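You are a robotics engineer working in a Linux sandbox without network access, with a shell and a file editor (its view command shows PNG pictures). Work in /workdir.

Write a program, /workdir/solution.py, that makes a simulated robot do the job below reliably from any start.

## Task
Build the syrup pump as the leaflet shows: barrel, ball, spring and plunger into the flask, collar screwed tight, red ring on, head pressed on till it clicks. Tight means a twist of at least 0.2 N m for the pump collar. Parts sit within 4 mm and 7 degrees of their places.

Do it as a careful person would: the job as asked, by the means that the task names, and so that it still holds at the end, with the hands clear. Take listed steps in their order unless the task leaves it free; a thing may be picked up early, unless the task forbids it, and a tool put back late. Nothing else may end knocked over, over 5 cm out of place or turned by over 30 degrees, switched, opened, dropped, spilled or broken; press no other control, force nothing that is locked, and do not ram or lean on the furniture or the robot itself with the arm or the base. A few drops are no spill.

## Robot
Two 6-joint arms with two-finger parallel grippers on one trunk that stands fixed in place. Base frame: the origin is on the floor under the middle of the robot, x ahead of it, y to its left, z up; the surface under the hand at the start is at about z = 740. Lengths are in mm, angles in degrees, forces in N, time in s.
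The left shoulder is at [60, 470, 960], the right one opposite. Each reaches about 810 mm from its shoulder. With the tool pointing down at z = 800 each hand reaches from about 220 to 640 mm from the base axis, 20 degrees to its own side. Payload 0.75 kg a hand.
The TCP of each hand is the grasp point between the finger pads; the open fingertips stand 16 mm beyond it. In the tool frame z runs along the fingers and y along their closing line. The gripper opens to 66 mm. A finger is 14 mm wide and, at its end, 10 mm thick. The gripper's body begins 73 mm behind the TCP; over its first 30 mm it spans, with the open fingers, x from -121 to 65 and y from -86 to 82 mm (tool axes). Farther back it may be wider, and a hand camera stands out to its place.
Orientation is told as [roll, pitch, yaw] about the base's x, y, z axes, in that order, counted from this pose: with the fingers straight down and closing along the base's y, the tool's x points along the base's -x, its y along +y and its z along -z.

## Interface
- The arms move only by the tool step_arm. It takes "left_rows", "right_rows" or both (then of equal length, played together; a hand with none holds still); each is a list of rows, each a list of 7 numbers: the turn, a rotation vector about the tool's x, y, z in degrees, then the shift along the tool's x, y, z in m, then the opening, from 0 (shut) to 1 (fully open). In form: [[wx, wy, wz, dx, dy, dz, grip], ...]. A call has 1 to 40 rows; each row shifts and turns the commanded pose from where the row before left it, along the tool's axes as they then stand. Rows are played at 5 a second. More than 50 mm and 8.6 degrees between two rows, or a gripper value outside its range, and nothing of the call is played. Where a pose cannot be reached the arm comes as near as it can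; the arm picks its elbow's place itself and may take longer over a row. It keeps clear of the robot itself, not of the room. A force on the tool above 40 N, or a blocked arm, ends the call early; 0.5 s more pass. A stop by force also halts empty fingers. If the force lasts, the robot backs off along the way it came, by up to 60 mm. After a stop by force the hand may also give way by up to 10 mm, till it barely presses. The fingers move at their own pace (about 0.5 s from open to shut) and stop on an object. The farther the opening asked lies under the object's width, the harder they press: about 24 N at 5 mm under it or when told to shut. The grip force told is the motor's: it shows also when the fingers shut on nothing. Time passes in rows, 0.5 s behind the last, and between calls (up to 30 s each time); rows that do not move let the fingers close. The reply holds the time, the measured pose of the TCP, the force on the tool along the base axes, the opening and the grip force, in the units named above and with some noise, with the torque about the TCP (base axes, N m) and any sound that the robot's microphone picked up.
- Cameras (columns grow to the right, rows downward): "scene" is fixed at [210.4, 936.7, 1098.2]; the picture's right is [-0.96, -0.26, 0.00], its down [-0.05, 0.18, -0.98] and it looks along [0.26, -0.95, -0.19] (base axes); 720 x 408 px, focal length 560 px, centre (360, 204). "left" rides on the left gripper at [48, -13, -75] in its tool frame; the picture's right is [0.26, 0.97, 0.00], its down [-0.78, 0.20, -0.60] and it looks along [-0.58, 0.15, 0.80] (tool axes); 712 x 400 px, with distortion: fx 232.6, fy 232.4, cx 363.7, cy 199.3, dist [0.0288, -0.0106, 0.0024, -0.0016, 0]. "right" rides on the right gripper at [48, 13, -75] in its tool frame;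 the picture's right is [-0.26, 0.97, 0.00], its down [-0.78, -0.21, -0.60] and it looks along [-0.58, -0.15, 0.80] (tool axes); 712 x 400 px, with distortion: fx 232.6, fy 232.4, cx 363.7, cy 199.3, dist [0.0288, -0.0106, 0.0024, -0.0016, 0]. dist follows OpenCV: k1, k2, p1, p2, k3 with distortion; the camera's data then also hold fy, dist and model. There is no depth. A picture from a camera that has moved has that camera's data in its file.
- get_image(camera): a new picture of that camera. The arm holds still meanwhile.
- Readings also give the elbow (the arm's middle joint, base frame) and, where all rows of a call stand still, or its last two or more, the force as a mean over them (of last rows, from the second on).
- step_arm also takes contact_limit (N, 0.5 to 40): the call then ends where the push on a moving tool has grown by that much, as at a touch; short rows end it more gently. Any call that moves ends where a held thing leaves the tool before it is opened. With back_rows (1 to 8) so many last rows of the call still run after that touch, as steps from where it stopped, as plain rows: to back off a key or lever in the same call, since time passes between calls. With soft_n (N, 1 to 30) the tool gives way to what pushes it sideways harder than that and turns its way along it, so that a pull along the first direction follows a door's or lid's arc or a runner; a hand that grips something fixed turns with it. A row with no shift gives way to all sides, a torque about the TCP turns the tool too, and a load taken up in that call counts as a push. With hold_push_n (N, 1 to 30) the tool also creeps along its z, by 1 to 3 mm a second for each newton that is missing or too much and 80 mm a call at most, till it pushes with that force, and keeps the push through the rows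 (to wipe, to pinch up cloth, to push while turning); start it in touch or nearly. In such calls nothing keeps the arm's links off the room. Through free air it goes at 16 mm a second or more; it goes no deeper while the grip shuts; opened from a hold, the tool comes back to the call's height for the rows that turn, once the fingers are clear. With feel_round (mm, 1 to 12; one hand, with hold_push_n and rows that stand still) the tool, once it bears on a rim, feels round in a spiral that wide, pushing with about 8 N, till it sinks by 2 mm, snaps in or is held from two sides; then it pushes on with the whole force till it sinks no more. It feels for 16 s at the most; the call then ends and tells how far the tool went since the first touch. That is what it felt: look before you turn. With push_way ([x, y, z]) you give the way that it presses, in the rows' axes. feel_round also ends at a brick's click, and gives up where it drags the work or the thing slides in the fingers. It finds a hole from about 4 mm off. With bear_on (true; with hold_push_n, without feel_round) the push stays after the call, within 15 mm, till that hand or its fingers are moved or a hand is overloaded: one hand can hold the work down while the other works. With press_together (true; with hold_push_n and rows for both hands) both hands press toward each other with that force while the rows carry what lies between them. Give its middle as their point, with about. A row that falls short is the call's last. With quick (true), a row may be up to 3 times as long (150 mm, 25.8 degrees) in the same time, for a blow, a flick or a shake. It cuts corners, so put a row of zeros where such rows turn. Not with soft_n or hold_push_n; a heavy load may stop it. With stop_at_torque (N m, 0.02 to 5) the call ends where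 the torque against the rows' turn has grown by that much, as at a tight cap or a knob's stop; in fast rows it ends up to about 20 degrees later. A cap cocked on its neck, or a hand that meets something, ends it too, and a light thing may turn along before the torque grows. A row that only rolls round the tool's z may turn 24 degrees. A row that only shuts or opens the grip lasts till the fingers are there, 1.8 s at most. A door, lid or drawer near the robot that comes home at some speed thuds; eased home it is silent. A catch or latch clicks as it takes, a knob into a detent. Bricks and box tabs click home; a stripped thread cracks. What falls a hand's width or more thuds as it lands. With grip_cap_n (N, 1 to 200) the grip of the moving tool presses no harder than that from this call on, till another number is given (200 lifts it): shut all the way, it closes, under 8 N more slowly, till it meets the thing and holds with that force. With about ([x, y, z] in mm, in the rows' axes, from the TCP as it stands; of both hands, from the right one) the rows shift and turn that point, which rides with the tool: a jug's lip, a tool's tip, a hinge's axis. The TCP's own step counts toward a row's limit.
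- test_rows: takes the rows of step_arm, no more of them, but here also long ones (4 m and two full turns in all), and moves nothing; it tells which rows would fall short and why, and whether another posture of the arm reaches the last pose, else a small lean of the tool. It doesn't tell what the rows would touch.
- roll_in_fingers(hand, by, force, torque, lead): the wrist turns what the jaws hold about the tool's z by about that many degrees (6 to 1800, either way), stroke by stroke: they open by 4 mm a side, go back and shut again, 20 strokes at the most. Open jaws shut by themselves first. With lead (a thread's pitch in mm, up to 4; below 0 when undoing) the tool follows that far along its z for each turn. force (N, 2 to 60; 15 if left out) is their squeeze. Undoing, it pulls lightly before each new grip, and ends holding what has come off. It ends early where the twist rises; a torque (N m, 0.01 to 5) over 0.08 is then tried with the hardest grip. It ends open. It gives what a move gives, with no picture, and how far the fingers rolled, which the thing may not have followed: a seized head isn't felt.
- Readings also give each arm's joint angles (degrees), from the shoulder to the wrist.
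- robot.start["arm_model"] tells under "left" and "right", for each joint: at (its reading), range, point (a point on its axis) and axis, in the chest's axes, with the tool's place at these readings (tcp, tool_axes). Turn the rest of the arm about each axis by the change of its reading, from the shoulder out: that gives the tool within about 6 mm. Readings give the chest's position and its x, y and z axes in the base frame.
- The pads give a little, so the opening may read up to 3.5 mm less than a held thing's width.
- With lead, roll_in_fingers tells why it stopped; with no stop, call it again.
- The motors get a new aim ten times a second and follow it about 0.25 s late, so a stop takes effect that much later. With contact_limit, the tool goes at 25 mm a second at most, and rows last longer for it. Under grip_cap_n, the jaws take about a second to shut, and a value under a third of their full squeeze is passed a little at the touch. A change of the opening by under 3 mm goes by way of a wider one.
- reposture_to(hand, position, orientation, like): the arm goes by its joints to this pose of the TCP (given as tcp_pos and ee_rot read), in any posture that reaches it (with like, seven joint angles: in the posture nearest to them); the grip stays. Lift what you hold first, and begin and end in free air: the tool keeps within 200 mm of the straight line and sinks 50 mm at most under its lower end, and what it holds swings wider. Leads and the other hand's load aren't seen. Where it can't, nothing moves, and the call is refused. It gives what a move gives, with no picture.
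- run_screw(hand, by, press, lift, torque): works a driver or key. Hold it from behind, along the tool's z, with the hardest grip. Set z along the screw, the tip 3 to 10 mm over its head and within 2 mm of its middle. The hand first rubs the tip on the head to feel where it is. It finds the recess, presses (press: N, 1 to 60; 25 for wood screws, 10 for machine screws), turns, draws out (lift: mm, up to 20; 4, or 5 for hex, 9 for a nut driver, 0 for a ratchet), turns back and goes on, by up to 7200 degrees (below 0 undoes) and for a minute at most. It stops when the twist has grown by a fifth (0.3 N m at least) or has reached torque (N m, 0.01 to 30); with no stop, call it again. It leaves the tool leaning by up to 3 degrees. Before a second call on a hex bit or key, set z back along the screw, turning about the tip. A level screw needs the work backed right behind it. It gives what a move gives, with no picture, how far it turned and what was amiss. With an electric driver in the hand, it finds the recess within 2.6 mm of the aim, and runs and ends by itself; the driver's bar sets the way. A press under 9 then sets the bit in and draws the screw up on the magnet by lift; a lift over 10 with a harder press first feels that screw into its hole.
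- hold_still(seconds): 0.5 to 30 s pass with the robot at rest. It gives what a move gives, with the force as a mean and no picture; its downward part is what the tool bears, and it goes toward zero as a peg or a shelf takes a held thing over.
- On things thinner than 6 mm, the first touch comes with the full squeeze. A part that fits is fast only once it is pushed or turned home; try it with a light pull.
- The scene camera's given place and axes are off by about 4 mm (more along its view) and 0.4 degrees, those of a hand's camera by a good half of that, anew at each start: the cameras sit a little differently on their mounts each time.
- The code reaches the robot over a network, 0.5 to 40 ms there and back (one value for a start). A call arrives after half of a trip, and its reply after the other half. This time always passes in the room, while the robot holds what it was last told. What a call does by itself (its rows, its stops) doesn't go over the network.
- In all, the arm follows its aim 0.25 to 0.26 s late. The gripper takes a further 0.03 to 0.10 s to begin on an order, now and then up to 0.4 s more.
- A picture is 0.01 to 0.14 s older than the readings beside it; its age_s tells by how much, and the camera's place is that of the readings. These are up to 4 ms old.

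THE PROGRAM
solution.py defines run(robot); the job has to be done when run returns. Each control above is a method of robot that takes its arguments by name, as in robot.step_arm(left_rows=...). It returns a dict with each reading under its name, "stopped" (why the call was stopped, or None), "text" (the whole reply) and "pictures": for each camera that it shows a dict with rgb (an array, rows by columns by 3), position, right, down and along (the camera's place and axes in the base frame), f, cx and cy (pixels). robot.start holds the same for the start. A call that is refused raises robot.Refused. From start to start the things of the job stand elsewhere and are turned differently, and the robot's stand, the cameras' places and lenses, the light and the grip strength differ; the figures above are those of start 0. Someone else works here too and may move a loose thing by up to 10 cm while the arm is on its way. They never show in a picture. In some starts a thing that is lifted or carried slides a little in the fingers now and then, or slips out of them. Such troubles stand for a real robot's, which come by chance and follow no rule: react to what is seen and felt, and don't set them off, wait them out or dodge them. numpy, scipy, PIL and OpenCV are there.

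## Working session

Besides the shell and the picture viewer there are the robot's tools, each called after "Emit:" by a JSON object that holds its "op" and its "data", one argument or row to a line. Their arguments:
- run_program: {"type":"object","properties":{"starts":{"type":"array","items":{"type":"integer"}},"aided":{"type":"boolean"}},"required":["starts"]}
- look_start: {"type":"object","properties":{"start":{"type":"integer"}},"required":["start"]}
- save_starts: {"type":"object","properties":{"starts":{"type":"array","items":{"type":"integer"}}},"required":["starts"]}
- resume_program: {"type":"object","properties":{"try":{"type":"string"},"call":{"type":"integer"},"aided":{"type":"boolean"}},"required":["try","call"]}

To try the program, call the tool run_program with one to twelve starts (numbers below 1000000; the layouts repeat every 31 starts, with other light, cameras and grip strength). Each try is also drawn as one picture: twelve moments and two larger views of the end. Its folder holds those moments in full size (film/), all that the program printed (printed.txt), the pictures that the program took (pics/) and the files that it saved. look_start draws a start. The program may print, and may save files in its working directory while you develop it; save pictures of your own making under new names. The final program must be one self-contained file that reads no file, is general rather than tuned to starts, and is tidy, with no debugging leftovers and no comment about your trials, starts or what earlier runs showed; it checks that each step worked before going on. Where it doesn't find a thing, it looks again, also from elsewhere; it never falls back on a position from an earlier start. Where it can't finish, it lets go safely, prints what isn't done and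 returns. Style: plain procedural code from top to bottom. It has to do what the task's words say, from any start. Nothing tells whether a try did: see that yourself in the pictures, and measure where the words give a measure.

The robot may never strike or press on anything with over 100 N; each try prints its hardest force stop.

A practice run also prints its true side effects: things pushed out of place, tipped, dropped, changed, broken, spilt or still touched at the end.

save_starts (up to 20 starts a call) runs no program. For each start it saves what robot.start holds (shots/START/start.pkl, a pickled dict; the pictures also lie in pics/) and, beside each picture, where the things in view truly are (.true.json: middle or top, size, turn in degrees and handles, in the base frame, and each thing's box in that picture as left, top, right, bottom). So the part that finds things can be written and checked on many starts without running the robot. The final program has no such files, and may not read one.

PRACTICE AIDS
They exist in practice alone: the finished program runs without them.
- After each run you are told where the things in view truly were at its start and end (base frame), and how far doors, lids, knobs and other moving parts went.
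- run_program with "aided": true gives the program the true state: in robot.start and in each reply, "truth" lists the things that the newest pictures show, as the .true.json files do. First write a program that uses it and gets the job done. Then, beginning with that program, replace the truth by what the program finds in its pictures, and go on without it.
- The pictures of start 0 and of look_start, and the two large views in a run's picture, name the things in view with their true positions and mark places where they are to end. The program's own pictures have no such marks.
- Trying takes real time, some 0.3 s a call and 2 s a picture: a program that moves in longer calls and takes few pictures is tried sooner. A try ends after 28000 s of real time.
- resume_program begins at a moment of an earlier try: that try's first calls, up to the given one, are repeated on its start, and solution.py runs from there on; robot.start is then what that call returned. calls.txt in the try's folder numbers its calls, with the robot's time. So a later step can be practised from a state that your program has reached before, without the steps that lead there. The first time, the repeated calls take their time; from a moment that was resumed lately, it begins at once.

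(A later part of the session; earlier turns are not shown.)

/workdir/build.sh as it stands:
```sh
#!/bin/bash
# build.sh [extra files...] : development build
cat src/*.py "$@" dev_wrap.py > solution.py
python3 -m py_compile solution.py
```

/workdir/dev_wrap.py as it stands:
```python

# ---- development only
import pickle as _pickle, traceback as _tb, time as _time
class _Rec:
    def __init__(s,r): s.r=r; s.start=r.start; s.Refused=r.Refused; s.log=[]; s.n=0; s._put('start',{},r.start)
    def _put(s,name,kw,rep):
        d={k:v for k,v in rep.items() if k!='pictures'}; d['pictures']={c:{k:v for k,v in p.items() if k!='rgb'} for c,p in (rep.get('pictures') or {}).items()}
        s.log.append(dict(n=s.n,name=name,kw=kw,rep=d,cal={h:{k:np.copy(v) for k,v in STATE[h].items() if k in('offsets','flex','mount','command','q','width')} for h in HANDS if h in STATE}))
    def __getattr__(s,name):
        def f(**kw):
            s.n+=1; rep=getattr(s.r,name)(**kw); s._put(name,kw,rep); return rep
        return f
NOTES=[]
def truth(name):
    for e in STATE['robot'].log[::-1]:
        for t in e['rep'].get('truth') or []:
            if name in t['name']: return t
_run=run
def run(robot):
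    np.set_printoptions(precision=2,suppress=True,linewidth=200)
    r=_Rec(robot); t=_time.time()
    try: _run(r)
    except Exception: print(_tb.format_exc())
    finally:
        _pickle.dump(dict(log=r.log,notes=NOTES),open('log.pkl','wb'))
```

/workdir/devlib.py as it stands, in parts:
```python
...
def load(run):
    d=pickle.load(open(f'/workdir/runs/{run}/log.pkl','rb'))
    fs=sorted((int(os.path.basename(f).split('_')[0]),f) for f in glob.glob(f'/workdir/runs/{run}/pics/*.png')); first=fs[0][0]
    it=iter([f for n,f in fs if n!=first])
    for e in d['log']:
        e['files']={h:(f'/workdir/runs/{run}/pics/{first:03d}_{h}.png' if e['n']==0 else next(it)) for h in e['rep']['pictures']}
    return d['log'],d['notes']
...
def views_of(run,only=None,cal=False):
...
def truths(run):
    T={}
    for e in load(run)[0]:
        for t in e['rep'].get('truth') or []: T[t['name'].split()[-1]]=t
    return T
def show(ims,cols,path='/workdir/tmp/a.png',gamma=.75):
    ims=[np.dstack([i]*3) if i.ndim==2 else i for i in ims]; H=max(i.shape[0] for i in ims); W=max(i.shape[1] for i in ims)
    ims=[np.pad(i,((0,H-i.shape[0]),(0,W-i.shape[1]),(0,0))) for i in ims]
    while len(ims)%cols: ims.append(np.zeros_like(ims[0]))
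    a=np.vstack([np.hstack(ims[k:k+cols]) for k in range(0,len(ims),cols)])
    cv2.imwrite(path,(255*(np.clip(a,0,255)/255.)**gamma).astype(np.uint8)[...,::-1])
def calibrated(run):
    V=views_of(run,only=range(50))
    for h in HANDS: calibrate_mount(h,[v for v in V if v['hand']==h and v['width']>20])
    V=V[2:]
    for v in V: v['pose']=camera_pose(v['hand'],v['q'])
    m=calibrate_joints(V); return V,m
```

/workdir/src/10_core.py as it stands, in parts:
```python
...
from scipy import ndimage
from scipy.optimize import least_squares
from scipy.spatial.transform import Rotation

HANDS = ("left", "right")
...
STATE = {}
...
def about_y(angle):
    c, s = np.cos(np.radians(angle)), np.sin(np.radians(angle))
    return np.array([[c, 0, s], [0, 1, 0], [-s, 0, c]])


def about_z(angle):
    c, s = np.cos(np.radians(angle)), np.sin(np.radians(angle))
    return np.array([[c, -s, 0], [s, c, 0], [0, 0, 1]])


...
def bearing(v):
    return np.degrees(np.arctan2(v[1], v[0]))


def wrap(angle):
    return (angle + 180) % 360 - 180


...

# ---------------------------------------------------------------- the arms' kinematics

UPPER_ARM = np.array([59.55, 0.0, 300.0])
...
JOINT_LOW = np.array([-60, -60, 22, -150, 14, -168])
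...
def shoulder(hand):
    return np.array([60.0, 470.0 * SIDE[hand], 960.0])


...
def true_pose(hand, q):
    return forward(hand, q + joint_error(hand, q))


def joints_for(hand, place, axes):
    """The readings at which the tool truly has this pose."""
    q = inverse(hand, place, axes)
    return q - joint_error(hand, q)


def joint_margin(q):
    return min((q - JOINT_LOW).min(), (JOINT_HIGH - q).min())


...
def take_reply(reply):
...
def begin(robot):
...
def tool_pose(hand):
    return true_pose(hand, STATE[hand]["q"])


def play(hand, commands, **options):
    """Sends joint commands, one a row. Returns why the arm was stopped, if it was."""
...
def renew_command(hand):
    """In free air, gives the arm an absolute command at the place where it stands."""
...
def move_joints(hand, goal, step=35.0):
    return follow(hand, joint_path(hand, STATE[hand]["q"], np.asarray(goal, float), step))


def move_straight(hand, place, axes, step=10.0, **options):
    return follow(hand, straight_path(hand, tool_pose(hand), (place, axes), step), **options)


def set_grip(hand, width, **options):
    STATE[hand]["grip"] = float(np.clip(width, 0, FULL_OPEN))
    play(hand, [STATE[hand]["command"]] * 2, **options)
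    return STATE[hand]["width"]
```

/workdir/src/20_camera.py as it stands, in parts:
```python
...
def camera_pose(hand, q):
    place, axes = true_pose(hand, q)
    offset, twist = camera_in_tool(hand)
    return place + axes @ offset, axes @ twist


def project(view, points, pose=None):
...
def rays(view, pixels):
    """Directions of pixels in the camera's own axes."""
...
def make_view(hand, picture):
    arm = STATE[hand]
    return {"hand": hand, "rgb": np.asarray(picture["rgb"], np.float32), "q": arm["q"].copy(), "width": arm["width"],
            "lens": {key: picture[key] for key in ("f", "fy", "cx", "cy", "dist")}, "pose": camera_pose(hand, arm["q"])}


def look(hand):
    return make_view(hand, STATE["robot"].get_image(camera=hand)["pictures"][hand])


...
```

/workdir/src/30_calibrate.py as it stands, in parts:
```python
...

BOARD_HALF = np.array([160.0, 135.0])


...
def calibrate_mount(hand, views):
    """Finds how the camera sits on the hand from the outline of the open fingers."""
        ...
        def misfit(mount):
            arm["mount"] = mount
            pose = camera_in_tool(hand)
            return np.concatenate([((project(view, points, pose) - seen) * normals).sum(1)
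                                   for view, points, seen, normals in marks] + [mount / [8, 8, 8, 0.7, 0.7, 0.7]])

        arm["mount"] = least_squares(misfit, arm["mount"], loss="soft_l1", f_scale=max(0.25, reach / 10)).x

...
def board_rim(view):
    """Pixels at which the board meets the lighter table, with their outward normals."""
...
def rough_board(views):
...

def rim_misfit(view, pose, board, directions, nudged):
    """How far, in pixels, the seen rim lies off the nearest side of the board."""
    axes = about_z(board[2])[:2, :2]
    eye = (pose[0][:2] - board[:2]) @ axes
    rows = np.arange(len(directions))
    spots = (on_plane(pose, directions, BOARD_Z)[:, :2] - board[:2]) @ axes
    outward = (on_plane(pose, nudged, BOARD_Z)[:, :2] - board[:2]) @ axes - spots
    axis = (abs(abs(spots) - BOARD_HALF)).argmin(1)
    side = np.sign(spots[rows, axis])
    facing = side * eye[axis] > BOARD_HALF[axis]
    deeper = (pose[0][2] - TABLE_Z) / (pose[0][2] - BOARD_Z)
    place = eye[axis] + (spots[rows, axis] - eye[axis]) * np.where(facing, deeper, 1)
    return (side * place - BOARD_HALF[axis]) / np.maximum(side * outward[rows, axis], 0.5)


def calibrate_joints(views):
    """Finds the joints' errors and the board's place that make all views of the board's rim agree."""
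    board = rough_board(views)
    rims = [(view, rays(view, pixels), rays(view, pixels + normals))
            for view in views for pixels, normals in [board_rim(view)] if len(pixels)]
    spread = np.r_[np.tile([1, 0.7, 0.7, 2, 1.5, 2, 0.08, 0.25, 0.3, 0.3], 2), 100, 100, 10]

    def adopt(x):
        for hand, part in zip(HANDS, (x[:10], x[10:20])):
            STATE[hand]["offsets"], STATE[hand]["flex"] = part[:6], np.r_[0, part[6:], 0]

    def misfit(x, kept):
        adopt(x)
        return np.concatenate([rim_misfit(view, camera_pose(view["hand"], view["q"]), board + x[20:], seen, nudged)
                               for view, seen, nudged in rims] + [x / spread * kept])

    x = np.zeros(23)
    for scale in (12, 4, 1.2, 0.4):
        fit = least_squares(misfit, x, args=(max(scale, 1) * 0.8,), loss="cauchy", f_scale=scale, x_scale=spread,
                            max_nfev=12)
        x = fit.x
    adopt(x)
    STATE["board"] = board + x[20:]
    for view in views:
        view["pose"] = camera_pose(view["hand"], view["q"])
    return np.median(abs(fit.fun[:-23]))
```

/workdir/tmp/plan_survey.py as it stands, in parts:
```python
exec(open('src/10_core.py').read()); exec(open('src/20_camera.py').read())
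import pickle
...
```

View /workdir/tmp/a.png

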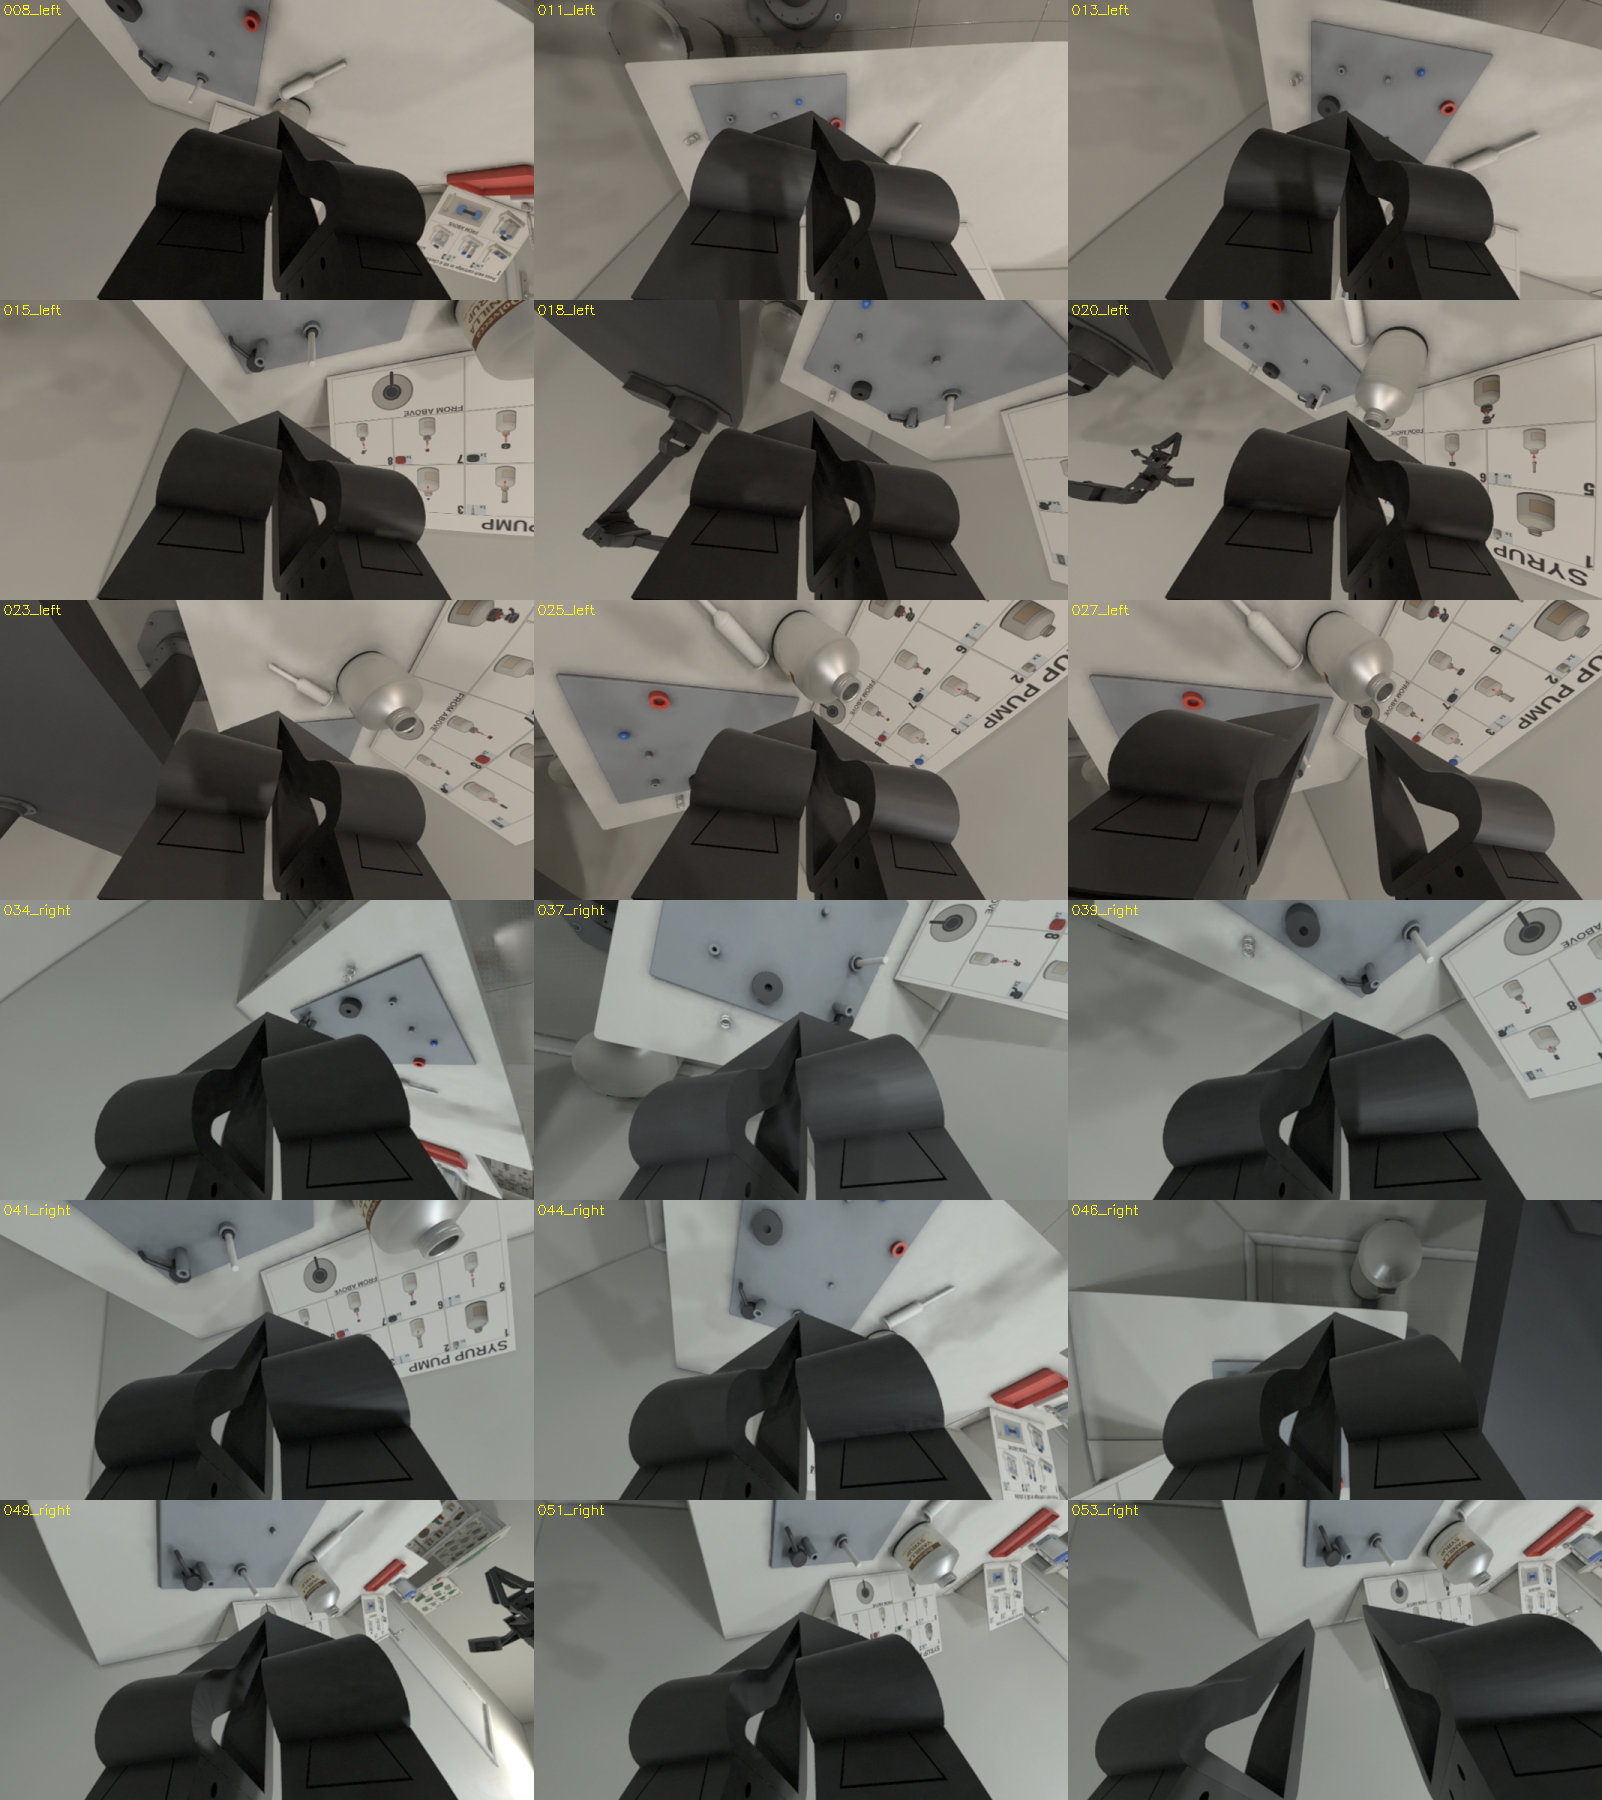

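```bash
cd /workdir && python3 - <<'E'
import re
s=open('src/10_core.py').read()
s=s.replace('''# ---------------------------------------------------------------- the arms' kinematics
''','''def solve(misfit, x, spread, scale, rounds=4, noise=0.5):
    """Robust least squares. The unknowns are expected at zero, give or take their spread.

    Returns the unknowns, the misfits left and the unknowns' covariance.
    """
    x, spread = np.array(x, float), np.array(spread, float)
    for _ in range(rounds):
        errors = misfit(x)
        slopes = np.array([(misfit(x + 1e-3 * step) - errors) * 1e3 for step in np.eye(len(x))])
        step = np.zeros(len(x))
        for _ in range(4):
            weighted = slopes / (1 + ((errors + step @ slopes) / scale) ** 2) / noise ** 2
            normal = weighted @ slopes.T + np.diag(spread ** -2)
            step = -np.linalg.solve(normal, weighted @ errors + x / spread ** 2)
        x = x + step
    return x, misfit(x), np.linalg.inv(normal)


# ---------------------------------------------------------------- the arms' kinematics
''')
open('src/10_core.py','w').write(s)
E
cat > tmp/t.py <<'E'
from devlib import *
import time
def calj(views,flex,bias=True):
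    board = rough_board(views)
    rims = [(view, rays(view, pixels), rays(view, pixels + normals))
            for view in views for pixels, normals in [board_rim(view)] if len(pixels)]
    spread = np.r_[np.tile(np.r_[1, 0.7, 0.7, 2, 1.5, 2, flex], 2), 100, 100, 10, .5,.5]
    def adopt(x):
        for hand, part in zip(HANDS, (x[:10], x[10:20])):
            STATE[hand]["offsets"], STATE[hand]["flex"] = part[:6], np.r_[0, part[6:], 0]
    def misfit(x):
        adopt(x)
        return np.concatenate([rim_misfit(view, camera_pose(view["hand"], view["q"]), board + x[20:23], seen, nudged)+x[23+HANDS.index(view['hand'])]
                               for view, seen, nudged in rims])
    x = np.zeros(25)
    for scale in (12, 4, 1.2, 0.5):
        x,e,C = solve(misfit, x, spread, scale, 3, max(scale,1.5))
    adopt(x); STATE['board']=board+x[20:23]
    return np.median(abs(e)),x[23:],np.sqrt(np.diag(C))
for st in range(4):
  run=f'007_start{st}'; V=views_of(run,only=range(50)); T=truths(run)
  for h in HANDS: calibrate_mount(h,[v for v in V if v['hand']==h and v['width']>20])
  V=V[2:]
  for flex in ([1e-3]*4,[.05,.1,.1,.1],[.3,.5,1,1]):
    for h in HANDS: STATE[h]['offsets']=np.zeros(6); STATE[h]['flex']=np.zeros(6)
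    for v in V: v['pose']=camera_pose(v['hand'],v['q'])
    t=time.time(); m,b,sd=calj(V,flex)
    print(st,'med %.2f'%m,'t %.1f'%(time.time()-t),STATE['board']-[*T['board']['centre'][:2],T['board']['yaw']+90],b,sd[20:23])
    for h in HANDS: print('  ',h[0],STATE[h]['offsets'],STATE[h]['flex'][1:5])
E
./py tmp/t.py
```

```text
0 med 0.27 t 1.7 [ 6.25 -0.13 -0.17] [ 0.02 -0.62] [0.58 0.57 0.08]
   l [-0.21 -0.31  0.34  0.18 -1.77 -2.73] [ 0.  0. -0.  0.]
   r [ 1.67 -0.08 -0.26 -4.3  -2.04  1.64] [-0.  0. -0. -0.]
0 med 0.25 t 2.0 [ 6.06  1.39 -0.06] [ 0.18 -0.64] [0.63 0.78 0.08]
   l [-0.28 -0.4   0.52  0.19 -1.81 -2.71] [ 0.02  0.08 -0.01  0.05]
   r [ 1.79  0.07 -0.49 -4.29 -1.99  1.65] [-0.02  0.03 -0.02 -0.02]
0 med 0.23 t 1.7 [6.5  2.21 0.07] [ 0.18 -0.67] [0.88 1.12 0.11]
   l [-0.37 -0.45  0.56  0.21 -1.83 -2.69] [0.01 0.15 0.02 0.19]
   r [ 1.87  0.2  -0.69 -4.32 -1.9   1.62] [-0.03  0.35 -0.17 -0.46]
1 med 0.39 t 1.7 [1.34 1.48 0.36] [ 0.68 -0.23] [0.61 0.58 0.09]
   l [-0.38 -0.04  0.12  0.55  0.15 -2.61] [ 0.  0. -0.  0.]
   r [ 1.21 -0.47  0.25 -2.5  -0.56  4.86] [ 0.  0. -0.  0.]
1 med 0.35 t 1.4 [1.06 1.34 0.39] [ 0.69 -0.24] [0.82 0.95 0.11]
   l [-0.36 -0.06  0.14  0.56  0.14 -2.57] [-0.01  0.1  -0.03  0.06]
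   r [ 1.21 -0.49  0.29 -2.49 -0.56  4.85] [ 0.01  0.01  0.01 -0.  ]
1 med 0.31 t 1.6 [0.83 0.25 0.33] [ 0.58 -0.28] [0.91 1.27 0.12]
   l [-0.19 -0.2   0.39  0.47 -0.16 -2.46] [ 0.01  0.16 -0.43  0.14]
   r [ 1.12 -0.58  0.41 -2.48 -0.53  4.85] [ 0.02  0.03  0.09 -0.03]
2 med 0.28 t 1.7 [4.56 5.56 1.13] [ 0.52 -0.03] [0.55 0.53 0.09]
   l [-0.01 -0.    0.16 -2.05  0.17 -0.17] [ 0.  0. -0.  0.]
   r [-0.85 -0.47  0.02  4.09 -1.89  1.65] [ 0.  0. -0.  0.]
2 med 0.24 t 1.7 [4.4  5.93 1.14] [ 0.54 -0.06] [0.76 1.09 0.09]
   l [-0.02 -0.05  0.22 -2.05  0.15 -0.16] [0.   0.08 0.01 0.06]
   r [-0.81 -0.48  0.03  4.09 -1.91  1.67] [-0.    0.03 -0.01  0.  ]
2 med 0.23 t 2.1 [4.39 6.47 1.17] [ 0.58 -0.12] [0.82 1.34 0.1 ]
   l [-0.05 -0.09  0.27 -2.06  0.14 -0.13] [0.   0.05 0.04 0.26]
   r [-0.78 -0.49 -0.    4.11 -1.93  1.68] [-0.01  0.37 -0.11 -0.15]
3 med 0.30 t 2.2 [-0.78 -1.6   0.31] [ 0.09 -0.27] [0.67 0.66 0.09]
   l [-0.54 -0.25  0.28  1.72  0.09 -1.55] [ 0.  0. -0.  0.]
   r [ 0.77 -0.21 -0.01 -2.25  0.24 -2.19] [ 0. -0.  0. -0.]
3 med 0.25 t 2.1 [-1.5  -0.46  0.39] [ 0.3  -0.34] [0.78 1.02 0.09]
   l [-0.56 -0.37  0.5   1.75  0.04 -1.54] [ 0.02  0.07 -0.05  0.02]
   r [ 0.9  -0.22 -0.01 -2.25  0.23 -2.17] [-0.   -0.   -0.01 -0.03]
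3 med 0.23 t 2.2 [-1.22 -0.46  0.44] [ 0.34 -0.33] [0.84 1.16 0.1 ]
   l [-0.59 -0.31  0.45  1.77  0.03 -1.56] [ 0.01  0.22 -0.16 -0.1 ]
   r [ 0.93 -0.22 -0.04 -2.3   0.27 -2.19] [ 0.01  0.2  -0.04 -0.31]
```

```bash
cd /workdir && python3 - <<'E'
s=open('src/30_calibrate.py').read()
i=s.index('def calibrate_joints')
s=s[:i]+'''def calibrate_joints(views):
    """Finds the joints' errors and the board's place that make all views of the board's rim agree."""
    board = rough_board(views)
    rims = [(view, rays(view, pixels), rays(view, pixels + normals))
            for view in views for pixels, normals in [board_rim(view)] if len(pixels)]
    spread = np.r_[np.tile([1, 0.7, 0.7, 2.5, 1.5, 2.5, 0.05, 0.1, 0.1, 0.1, 0.5], 2), 100, 100, 10]

    def misfit(x):
        for hand, part in zip(HANDS, (x[:10], x[11:21])):
            STATE[hand]["offsets"], STATE[hand]["flex"] = part[:6], np.r_[0, part[6:], 0] + USUAL_FLEX
        STATE["board"] = board + x[22:]
        return np.concatenate([rim_misfit(camera_pose(view["hand"], view["q"]), seen, nudged)
                               + x[10 if view["hand"] == "left" else 21] for view, seen, nudged in rims])

    x = np.zeros(len(spread))
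    for scale in (12, 4, 1.2, 0.5):
        x, errors, _ = solve(misfit, x, spread, scale, 3, max(scale, 1.5))
    for view in views:
        view["pose"] = camera_pose(view["hand"], view["q"])
    return np.median(abs(errors))
'''
s=s.replace('''def rim_misfit(view, pose, board, directions, nudged):
    """How far, in pixels, the seen rim lies off the nearest side of the board."""
''','''def rim_misfit(pose, directions, nudged):
    """How far, in pixels, the seen rim lies off the nearest side of the board."""
    board = STATE["board"]
''')
s=s.replace('BOARD_HALF = np.array([160.0, 135.0])','BOARD_HALF = np.array([160.0, 135.0])\nUSUAL_FLEX = np.array([0, 0.01, 0.08, 0, 0.05, 0])')
s=s.replace('''for view, points, seen, normals in marks] + [mount / [8, 8, 8, 0.7, 0.7, 0.7]])

        arm["mount"] = least_squares(misfit, arm["mount"], loss="soft_l1", f_scale=max(0.25, reach / 10)).x''','''for view, points, seen, normals in marks])

        arm["mount"] = solve(misfit, arm["mount"], [4, 4, 4, 0.35, 0.35, 0.35], max(0.4, reach / 6), 2)[0]''')
open('src/30_calibrate.py','w').write(s)
s=open('src/10_core.py').read()
s=s.replace('from scipy.optimize import least_squares\n','')
open('src/10_core.py','w').write(s)
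E
cat > tmp/t.py <<'E'
from devlib import *
import json
for st in range(4):
    run=f'007_start{st}'; V,m=calibrated(run); print(m,STATE['board'],STATE['left']['mount'],STATE['right']['mount'])
for st in range(31):
    T={}
    for f in glob.glob(f'shots/{st}/pics/*.true.json'):
        for t in json.load(open(f))['things']: T[t['name'].split()[-1]]=t
    s=''
    for n in('flask','barrel','ball','spring','plunger','collar','ring','head'):
        if n in T:
            c=np.array(T[n]['centre']); s+=' %s %3d/%3d%s'%(n[:3],np.hypot(*(c-shoulder('left'))[:2]),np.hypot(*(c-shoulder('right'))[:2]),'*' if T[n]['tilt']>5 and n not in('barrel','ball') else ' ')
        else: s+=' %s    ?    '%n[:3]
    print('%2d'%st,s)
E
./py tmp/t.py
```

```text
0.24662078355088962 [471.49 -17.32   1.96] [ 0.77 -1.   -2.17 -0.11 -0.21 -0.14] [-0.69  0.76  2.61 -0.14 -0.21  0.07]
0.3370082156777008 [ 375.87 -183.71    0.41] [ 1.   -0.44  1.26 -0.25 -0.2  -0.38] [ 0.86  0.03  0.48  0.07 -0.02  0.25]
0.23000458255466488 [382.2  -52.22  -3.89] [-1.73 -0.2   0.77 -0.09  0.03 -0.36] [ 2.08 -2.84  1.66  0.13  0.06  0.11]
0.26208575161618686 [476.04 -82.46  -0.61] [-0.36  3.38 -0.83 -0.14 -0.03 -0.04] [-0.37  0.41  2.72  0.   -0.26  0.04]
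 0  fla 574/857  bar 469/790  bal 523/573  spr 738/450  plu 700/686  col 695/524  rin 497/651  hea 780/622 
 1  fla 471/743  bar 655/505  bal 716/563  spr 836/414  plu 773/510  col 594/685  rin 490/544  hea 855/543 
 2  fla 311/800  bar 651/528  bal 686/369  spr 606/609  plu 678/588  col 774/560  rin 356/675  hea 421/669 
 3  fla 403/830  bar 686/783  bal 862/553  spr 655/413  plu 757/653  col 586/617  rin 652/687  hea 724/725 
 4  fla 486/684  bar 723/369  bal    ?     spr 788/281* plu 732/540  col 831/390* rin 563/495  hea 665/464 
 5  fla 453/697  bar 612/623  bal 568/488  spr 795/383  plu 723/610  col 760/508  rin 502/785  hea 880/551 
 6  fla 572/768  bar 628/538  bal 589/528  spr 741/576  plu 722/619  col 677/451  rin 492/602* hea 863/579 
 7  fla 466/817  bar 709/595  bal 598/453  spr 596/418* plu 681/645  col 650/734  rin 427/712  hea 543/616 
 8  fla 426/817  bar 738/543  bal 610/532  spr 626/486  plu 686/643  col 742/399  rin 526/676  hea 632/734 
 9  fla 501/687  bar 851/548  bal 829/284  spr 789/419  plu 832/595  col 737/593  rin 563/608  hea 960/687 
10  fla 370/805  bar 610/586  bal 608/514  spr 645/372* plu 688/646  col 726/424* rin 480/859  hea 614/730 
11  fla 547/765  bar 604/658  bal    ?     spr 609/485  plu 762/580  col 632/582  rin 485/679  hea 863/640 
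12  fla 470/875  bar 615/480  bal 662/562  spr 658/426  plu 675/630  col 760/483* rin 345/809  hea 547/580 
13  fla 403/722  bar 592/711  bal 674/472  spr 635/597  plu 692/573  col 693/399  rin 501/714  hea 853/547 
14  fla 409/828  bar 867/656  bal 646/410  spr 705/384* plu 686/643  col 545/789  rin 520/623  hea 812/533 
15  fla 401/770  bar 638/699  bal 535/621  spr 668/443  plu 686/643  col 739/537  rin 512/765  hea 764/698 
16  fla 473/702  bar 906/532  bal 649/470  spr 737/459  plu 773/510  col 696/383  rin 589/468  hea    ?    
17  fla 416/844  bar 785/458  bal 549/490  spr 712/382* plu 686/643  col 539/874  rin 422/712  hea 650/594 
18  fla 452/844  bar 613/649  bal 812/538  spr 677/461  plu 723/610  col 702/554  rin 496/749  hea 856/453*
19  fla 505/664  bar 668/589  bal 731/415  spr 858/271  plu 773/510  col 536/525  rin 452/612  hea 791/372 
20  fla 430/694  bar 776/505  bal 873/429  spr 772/317  plu 762/580  col 817/661  rin 546/686  hea 692/617 
21  fla 470/668  bar 881/300  bal 717/369  spr 829/361  plu 846/509  col 991/626  rin 599/528  hea 614/611 
22  fla 423/755  bar 811/563  bal 845/472  spr 748/619  plu 751/572  col 875/432  rin 562/552  hea 875/694 
23  fla 464/684  bar 775/698  bal 716/358  spr 693/605  plu 730/593  col 651/693  rin 552/763  hea 829/550 
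24  fla 336/821  bar 719/658  bal 660/409  spr 631/688  plu 652/608  col 756/557  rin 466/748  hea 606/541 
25  fla 527/904  bar 798/611  bal 565/572  spr 629/559  plu 718/680  col 747/550  rin 548/684  hea 596/772*
26  fla 466/717  bar 677/552  bal 661/366  spr 695/391  plu 732/540  col 549/633  rin 555/516  hea 775/409 
27  fla 383/774  bar 600/748  bal 813/395  spr 764/280* plu 784/575  col 810/622  rin 521/683  hea 468/639 
28  fla 429/684  bar 747/418  bal 639/455  spr 772/518  plu 732/540  col 553/723  rin 528/587  hea 614/549 
29  fla 398/821  bar 676/710  bal 842/642  spr 666/401  plu 766/651  col 834/576  rin 586/628  hea 514/705 
30  fla 520/819  bar 554/722  bal 704/581  spr 770/495  plu 792/690  col 659/647  rin 586/873  hea 852/476 
```

```bash
cd /workdir && cat > exp/lib.py <<'E'
PARK = [18, -12, 112, 0, 81, 18]
SURVEY = {"left": [[70, -3, 121, -42, 52, 99], [55, 32, 59, 8, 95, 40], [63, 36, 50, 0, 80, 60], [54, 45, 39, -15, 71, 28], [42, 3, 110, 43, 49, -58], [2, 6, 107, 46, 63, -73], [22, -2, 105, 8, 71, -84], [40, 5, 106, -27, 45, -24]],
"right": [[60, -25, 134, -40, 62, 18], [36, 16, 91, 17, 52, 76], [57, 33, 63, -24, 82, 91], [57, 51, 31, -25, 78, 61], [46, 41, 37, 3, 98, 7], [42, 29, 67, -16, 106, -69], [25, 6, 109, 52, 41, -45], [22, 4, 107, 31, 39, -20]]}
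import pickle as _pk, os as _os
def x_axes(az,tilt): return about_z(az)@about_y(180-tilt)
def x_survey(robot):
    begin(robot)
    first={h:make_view(h,robot.start['pictures'][h]) for h in HANDS}; V=[]
    for h in HANDS:
        move_joints(h,PARK); renew_command(h)
    for h in HANDS:
        set_grip(h,0)
        for k,q in enumerate(SURVEY[h]):
            move_joints(h,q); V.append(look(h))
        for w in(30,66):
            set_grip(h,w); V.append(look(h))
        calibrate_mount(h,[first[h]]+V[-2:])
        move_joints(h,PARK)
    for v in V: v['pose']=camera_pose(v['hand'],v['q'])
    print('cal',calibrate_joints(V),STATE['board'])
    STATE['tb']=truth('board'); STATE['T']={}
    for e in robot.log:
        for t in e['rep'].get('truth') or []: STATE['T'][t['name'].split()[-1]]=t
    return V
def x_save(name):
    _pk.dump({k:v for k,v in STATE.items() if k not in('robot','reply')},open(f'/workdir/tmp/state_{name}.pkl','wb')); print('saved',name,'at call',STATE['robot'].n)
def x_resume(robot,name):
    STATE.clear(); STATE.update(_pk.load(open(f'/workdir/tmp/state_{name}.pkl','rb'))); STATE['robot']=robot
    if 'left_tcp_pos' in robot.start: take_reply(robot.start)
def x_truth(name):
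    t=truth(name)
    if t: STATE['T'][name]=t
    return STATE['T'][name]
def where(name):
    b=STATE['tb']; c=np.array(x_truth(name)['centre'],float); B=STATE['board']
    return np.r_[B[:2],0]+about_z(B[2]-wrap(b['yaw']+90))@(c-[*b['centre'][:2],0])
def x_ok(h,p,R):
    q=joints_for(h,p,R); return joint_margin(q)>0 and np.linalg.norm(true_pose(h,q)[0]-p)<1 and q[2]>JOINT_LOW[2]
def x_go(h,p,R,high=960):
    p0,R0=tool_pose(h)
    def up(p,R):
        q=joints_for(h,p,R)
        while true_pose(h,q)[0][2]<high: q=q-[0,1,0,0,0,0]
        return q
    move_joints(h,up(p0,R0)); move_joints(h,up(p,R)); return move_joints(h,joints_for(h,p,R),20)
def x_settle(h,p,R,tol=.8,n=8):
    goal=joints_for(h,p,R); a=STATE[h]
    for k in range(n):
        e=tool_pose(h)[0]-p
        if np.hypot(*e[:2])<tol and abs(e[2])<2*tol: break
        play(h,[a['command']+(goal-a['q'])*.8])
    return tool_pose(h)[0]-p
E
cat > exp/e1.py <<'E'
def run(robot):
    x_survey(robot)
    for name in('flask','barrel','ball','spring','plunger','collar','ring','head'):
        c=where(name); t=x_truth(name)
        h=min(HANDS,key=lambda h:np.linalg.norm(c-shoulder(h)))
        az=bearing(c-shoulder(h)); top=t['foot_top_z'][1] if name!='barrel' else 772
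        first=True
        for daz,tilt,lift in((0,0,25),(50,0,25),(-50,0,25),(0,-15,25),(0,20,22),(40,25,22),(-40,25,22),(0,35,22),(0,45,25),(30,45,25)):
            p=np.r_[c[:2],top+lift]; R=x_axes(az+daz,tilt)
            if not x_ok(h,p,R): continue
            if first: s=x_go(h,p,R); first=False
            else: s=move_straight(h,p,R)
            look(h); NOTES.append((name,robot.n,daz,tilt,where(name)))
            if s: print(name,daz,tilt,s); break
        x_go(h,*true_pose(h,np.array(PARK,float)))
E
./build.sh exp/lib.py exp/e1.py && python3 - <<'E'
import json,glob
for st in (26,28,13,16):
    T={}
    for f in glob.glob(f'shots/{st}/pics/*.true.json'):
        for t in json.load(open(f))['things']: T[t['name'].split()[-1]]=t
    print(st,{k:(v['centre'],v['yaw']) for k,v in T.items()})
E
```

```text
26 {'flask': ([407.0, 158.0, 815.0], -160.0), 'barrel': ([453.0, -82.0, 760.0], 131.0), 'ball': ([258.0, -161.0, 754.0], -25.0), 'spring': ([319.0, -176.0, 763.0], 148.0), 'plunger': ([480.0, -130.0, 785.0], -90.0), 'ring': ([317.0, -22.0, 754.0], 74.0), 'collar': ([418.0, 53.0, 750.0], 169.0), 'head': ([392.0, -231.0, 762.0], 102.0), 'board': ([375.0, -135.0, 766.0], -90.0), 'leaflet': ([654.0, 197.0, 873.0], -92.0)}
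28 {'flask': ([347.0, 151.0, 815.0], -157.0), 'barrel': ([383.0, -204.0, 760.0], 144.0), 'ball': ([335.0, -107.0, 754.0], -100.0), 'spring': ([486.0, -175.0, 763.0], -39.0), 'plunger': ([480.0, -130.0, 785.0], -90.0), 'ring': ([360.0, 35.0, 746.0], -18.0), 'collar': ([485.0, 115.0, 750.0], 116.0), 'head': ([402.0, -40.0, 762.0], 28.0), 'board': ([375.0, -135.0, 766.0], -90.0), 'leaflet': ([663.0, 197.0, 873.0], -92.0)}
13 {'flask': ([351.0, 191.0, 815.0], 98.0), 'barrel': ([508.0, 83.0, 752.0], -135.0), 'ball': ([381.0, -123.0, 754.0], -63.0), 'spring': ([459.0, -25.0, 763.0], -12.0), 'plunger': ([480.0, -80.0, 785.0], -90.0), 'ring': ([436.0, 138.0, 746.0], -73.0), 'collar': ([325.0, -171.0, 758.0], 26.0), 'head': ([551.0, -228.0, 754.0], 113.0), 'board': ([375.0, -85.0, 766.0], -90.0), 'leaflet': ([660.0, 180.0, 873.0], -90.0)}
16 {'flask': ([403.0, 143.0, 815.0], -151.0), 'barrel': ([560.0, -286.0, 752.0], 150.0), 'ball': ([359.0, -107.0, 754.0], -61.0), 'spring': ([414.0, -177.0, 763.0], 38.0), 'plunger': ([480.0, -180.0, 785.0], -90.0), 'ring': ([301.0, -68.0, 754.0], 51.0), 'collar': ([311.0, -180.0, 758.0], -34.0), 'board': ([375.0, -185.0, 766.0], -90.0), 'leaflet': ([668.0, 75.0, 873.0], -90.0)}
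```

Emit:
{"op": "run_program", "data": {
  "starts": [26,28],
  "aided": true
}}

```text
start 26: the program ran to its end; ended at 365 s after 212 calls; force stops 0; side effects: none; picture: runs/008_start26/film.png
truly, at the start (base frame, mm): syrup flask middle [407.0, 158.0, 815.0], turned -160.0 degrees; pump barrel middle [453.0, -82.0, 760.0], turned 131.0 degrees; valve ball middle [258.0, -161.0, 754.0], turned -25.0 degrees; pump spring middle [319.0, -176.0, 763.0], turned 148.0 degrees; pump plunger middle [480.0, -130.0, 785.0], turned -90.0 degrees; portion ring middle [317.0, -22.0, 754.0], turned 74.0 degrees; pump collar middle [418.0, 53.0, 750.0], turned 169.0 degrees; pump head middle [392.0, -231.0, 762.0], turned 102.0 degrees; pump parts board middle [375.0, -135.0, 766.0], turned -90.0 degrees; pump leaflet middle [654.0, 197.0, 873.0], turned -92.0 degrees
truly, at the end (base frame, mm): syrup flask middle [406.0, 154.0, 815.0], turned -165.0 degrees; pump barrel middle [452.0, -80.0, 760.0], turned 131.0 degrees; valve ball middle [258.0, -161.0, 754.0], turned -25.0 degrees; pump spring middle [319.0, -176.0, 763.0], turned 148.0 degrees; pump plunger middle [453.0, -144.0, 759.0], turned -59.0 degrees; portion ring middle [317.0, -22.0, 754.0], turned 74.0 degrees; pump collar middle [418.0, 53.0, 750.0], turned 169.0 degrees; pump head middle [392.0, -231.0, 762.0], turned 102.0 degrees; pump parts board middle [375.0, -135.0, 766.0], turned -90.0 degrees; pump leaflet middle [654.0, 197.0, 873.0], turned -92.0 degrees; scrap tray middle [435.0, 710.0, 755.0], turned -90.0 degrees
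cal 0.29529522527932167 [ 370.75 -134.09    0.25]

start 28: the program ran to its end; ended at 356 s after 234 calls; force stops 0; side effects: none; picture: runs/008_start28/film.png
truly, at the start (base frame, mm): syrup flask middle [347.0, 151.0, 815.0], turned -157.0 degrees; pump barrel middle [383.0, -204.0, 760.0], turned 144.0 degrees; valve ball middle [335.0, -107.0, 754.0], turned -100.0 degrees; pump spring middle [486.0, -175.0, 763.0], turned -39.0 degrees; pump plunger middle [480.0, -130.0, 785.0], turned -90.0 degrees; portion ring middle [360.0, 35.0, 746.0], turned -18.0 degrees; pump collar middle [485.0, 115.0, 750.0], turned 116.0 degrees; pump head middle [402.0, -40.0, 762.0], turned 28.0 degrees; pump parts board middle [375.0, -135.0, 766.0], turned -90.0 degrees; pump leaflet middle [663.0, 197.0, 873.0], turned -92.0 degrees
truly, at the end (base frame, mm): syrup flask middle [350.0, 159.0, 815.0], turned -146.0 degrees; pump barrel middle [383.0, -204.0, 760.0], turned 144.0 degrees; valve ball middle [335.0, -107.0, 754.0], turned -100.0 degrees; pump spring middle [486.0, -175.0, 763.0], turned -39.0 degrees; pump plunger middle [480.0, -130.0, 785.0], turned -90.0 degrees; portion ring middle [360.0, 35.0, 746.0], turned -18.0 degrees; pump collar middle [485.0, 115.0, 750.0], turned 116.0 degrees; pump head middle [402.0, -40.0, 762.0], turned 28.0 degrees; pump parts board middle [375.0, -135.0, 766.0], turned -90.0 degrees; pump leaflet middle [663.0, 197.0, 873.0], turned -92.0 degrees; scrap tray middle [435.0, 710.0, 755.0], turned -90.0 degrees
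cal 0.24493571832591932 [ 370.82 -133.4     0.46]
```

```bash
cd /workdir && cat > tmp/crops.py <<'E'
from devlib import *
def crops(run,names,size=(70,70),zoom=4):
    L,N=load(run); ims=[]
    N=[n for n in N if n[0] in names]
    V={v['n']:v for v in views_of(run,only=[n[1] for n in N],cal=True)}
    for name,n,daz,tilt,c in N:
        v=V[n]; c=np.array(c)
        if name=='flask': c[2]=875
        u=project(v,c)
        im=cv2.getRectSubPix(v['rgb'],size,tuple(float(x) for x in u))[::-1,::-1]
        im=cv2.resize(im,None,fx=zoom,fy=zoom,interpolation=cv2.INTER_CUBIC); cv2.putText(im,f'{n} {daz} {tilt}',(3,14),0,.5,(255,255,0),1); ims.append(im)
    return ims
if __name__=='__main__':
    ims=[]
    for run in sys.argv[1].split(','): ims+=crops(run,sys.argv[2].split(','),tuple(map(int,sys.argv[3].split(','))),float(sys.argv[4]))
    show(ims,int(sys.argv[5]))
E
./py tmp/crops.py 008_start26,008_start28 flask 150,150 2.5 5
```

```text
(no output)
```

View /workdir/tmp/a.png

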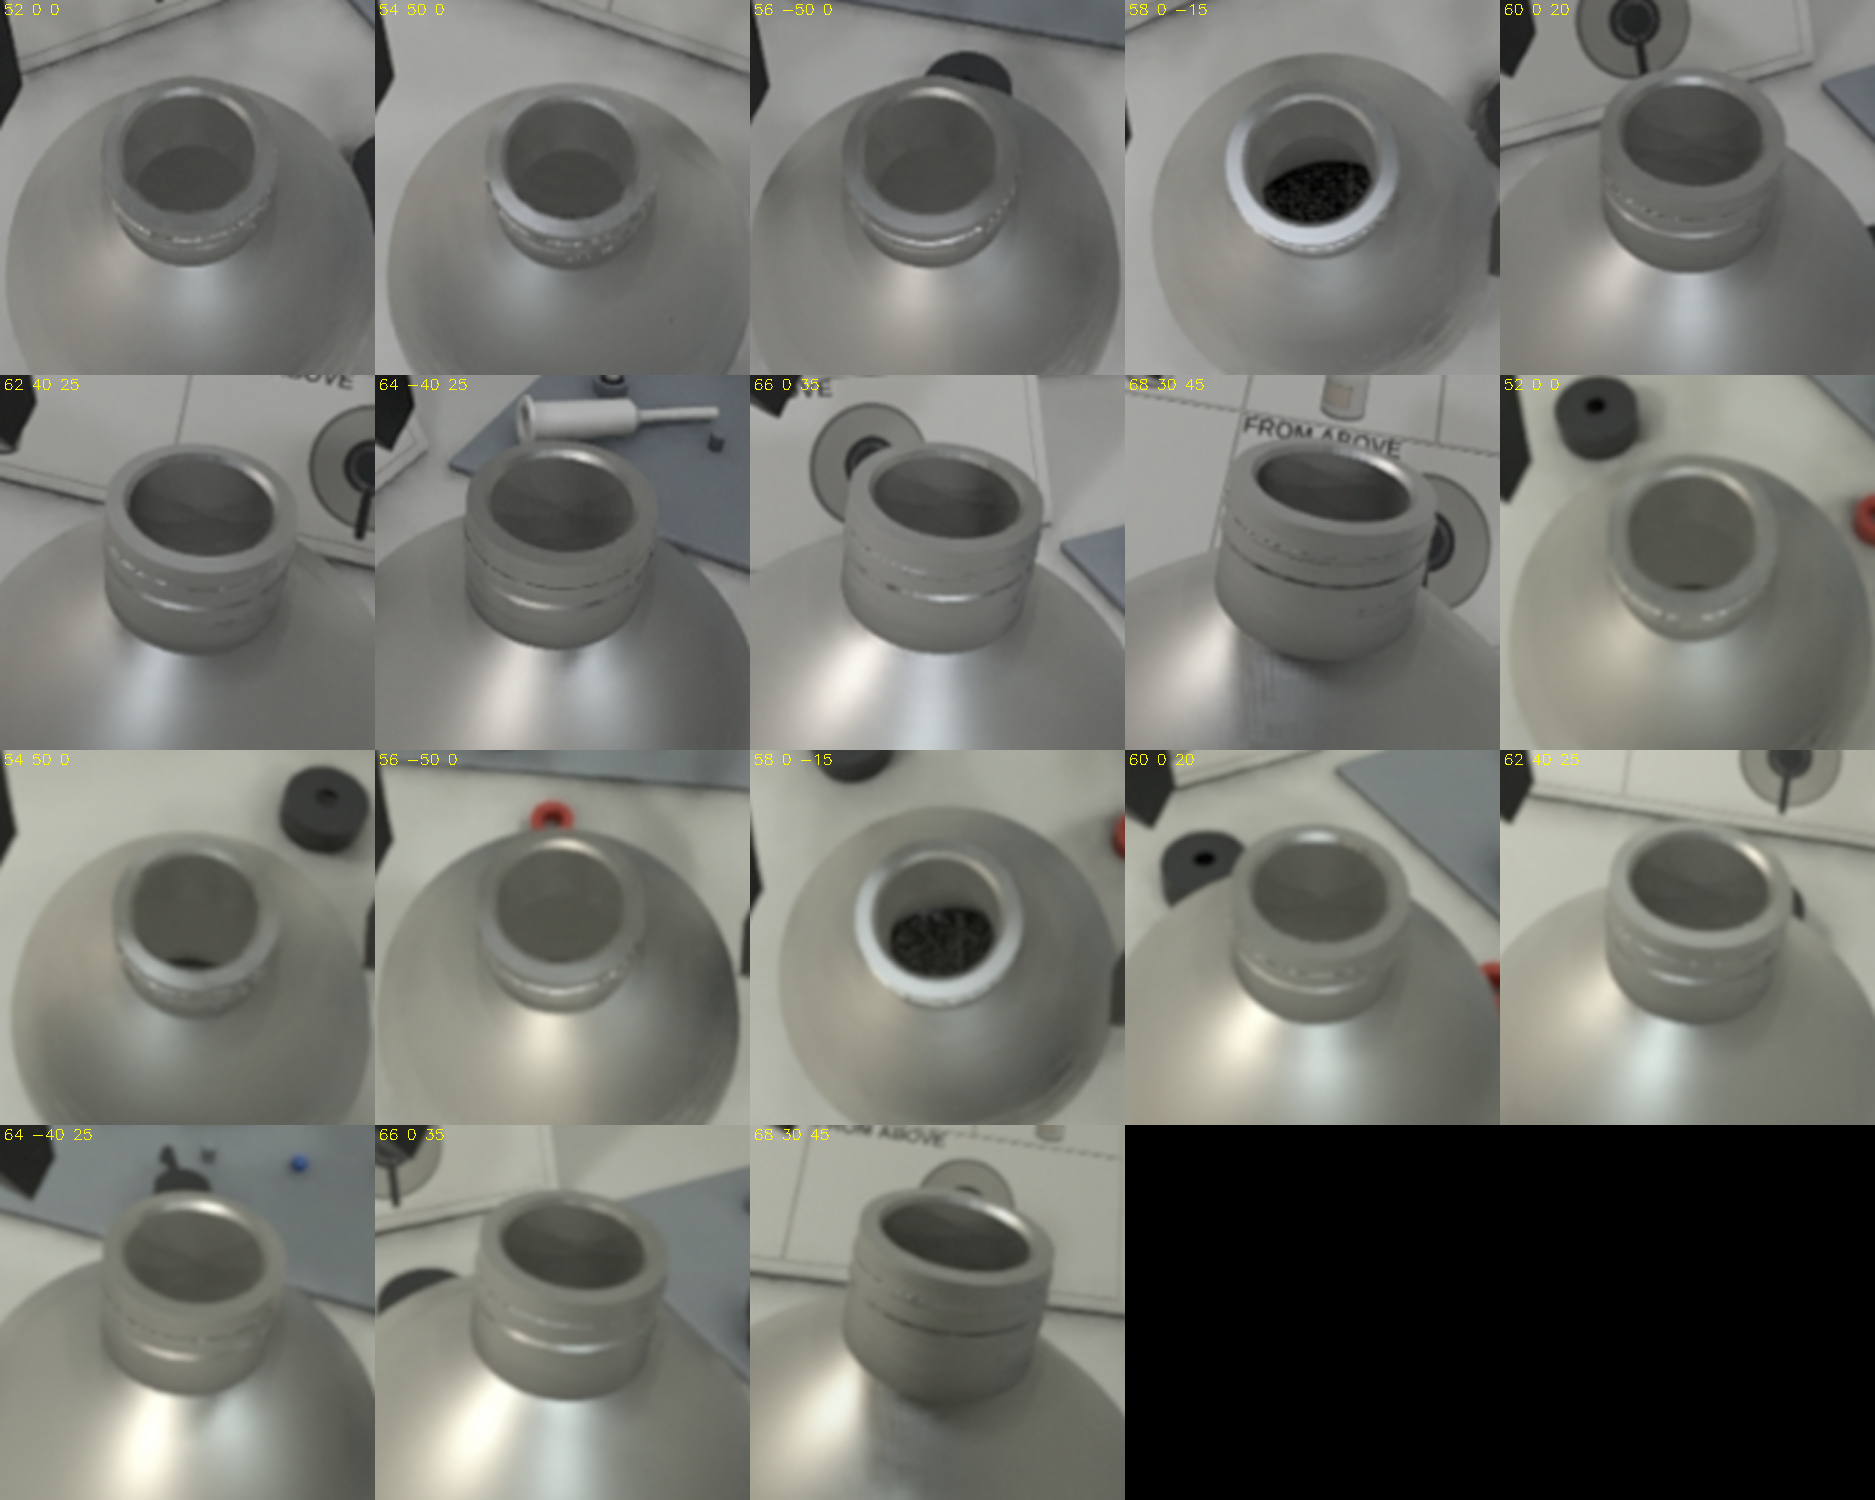

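```bash
cd /workdir && ./py tmp/crops.py 008_start26 barrel 300,200 1.5 4; cp tmp/a.png tmp/b.png; ./py tmp/crops.py 008_start26 spring,collar,ring,ball 100,100 2.2 9
```

```text
(no output)
```

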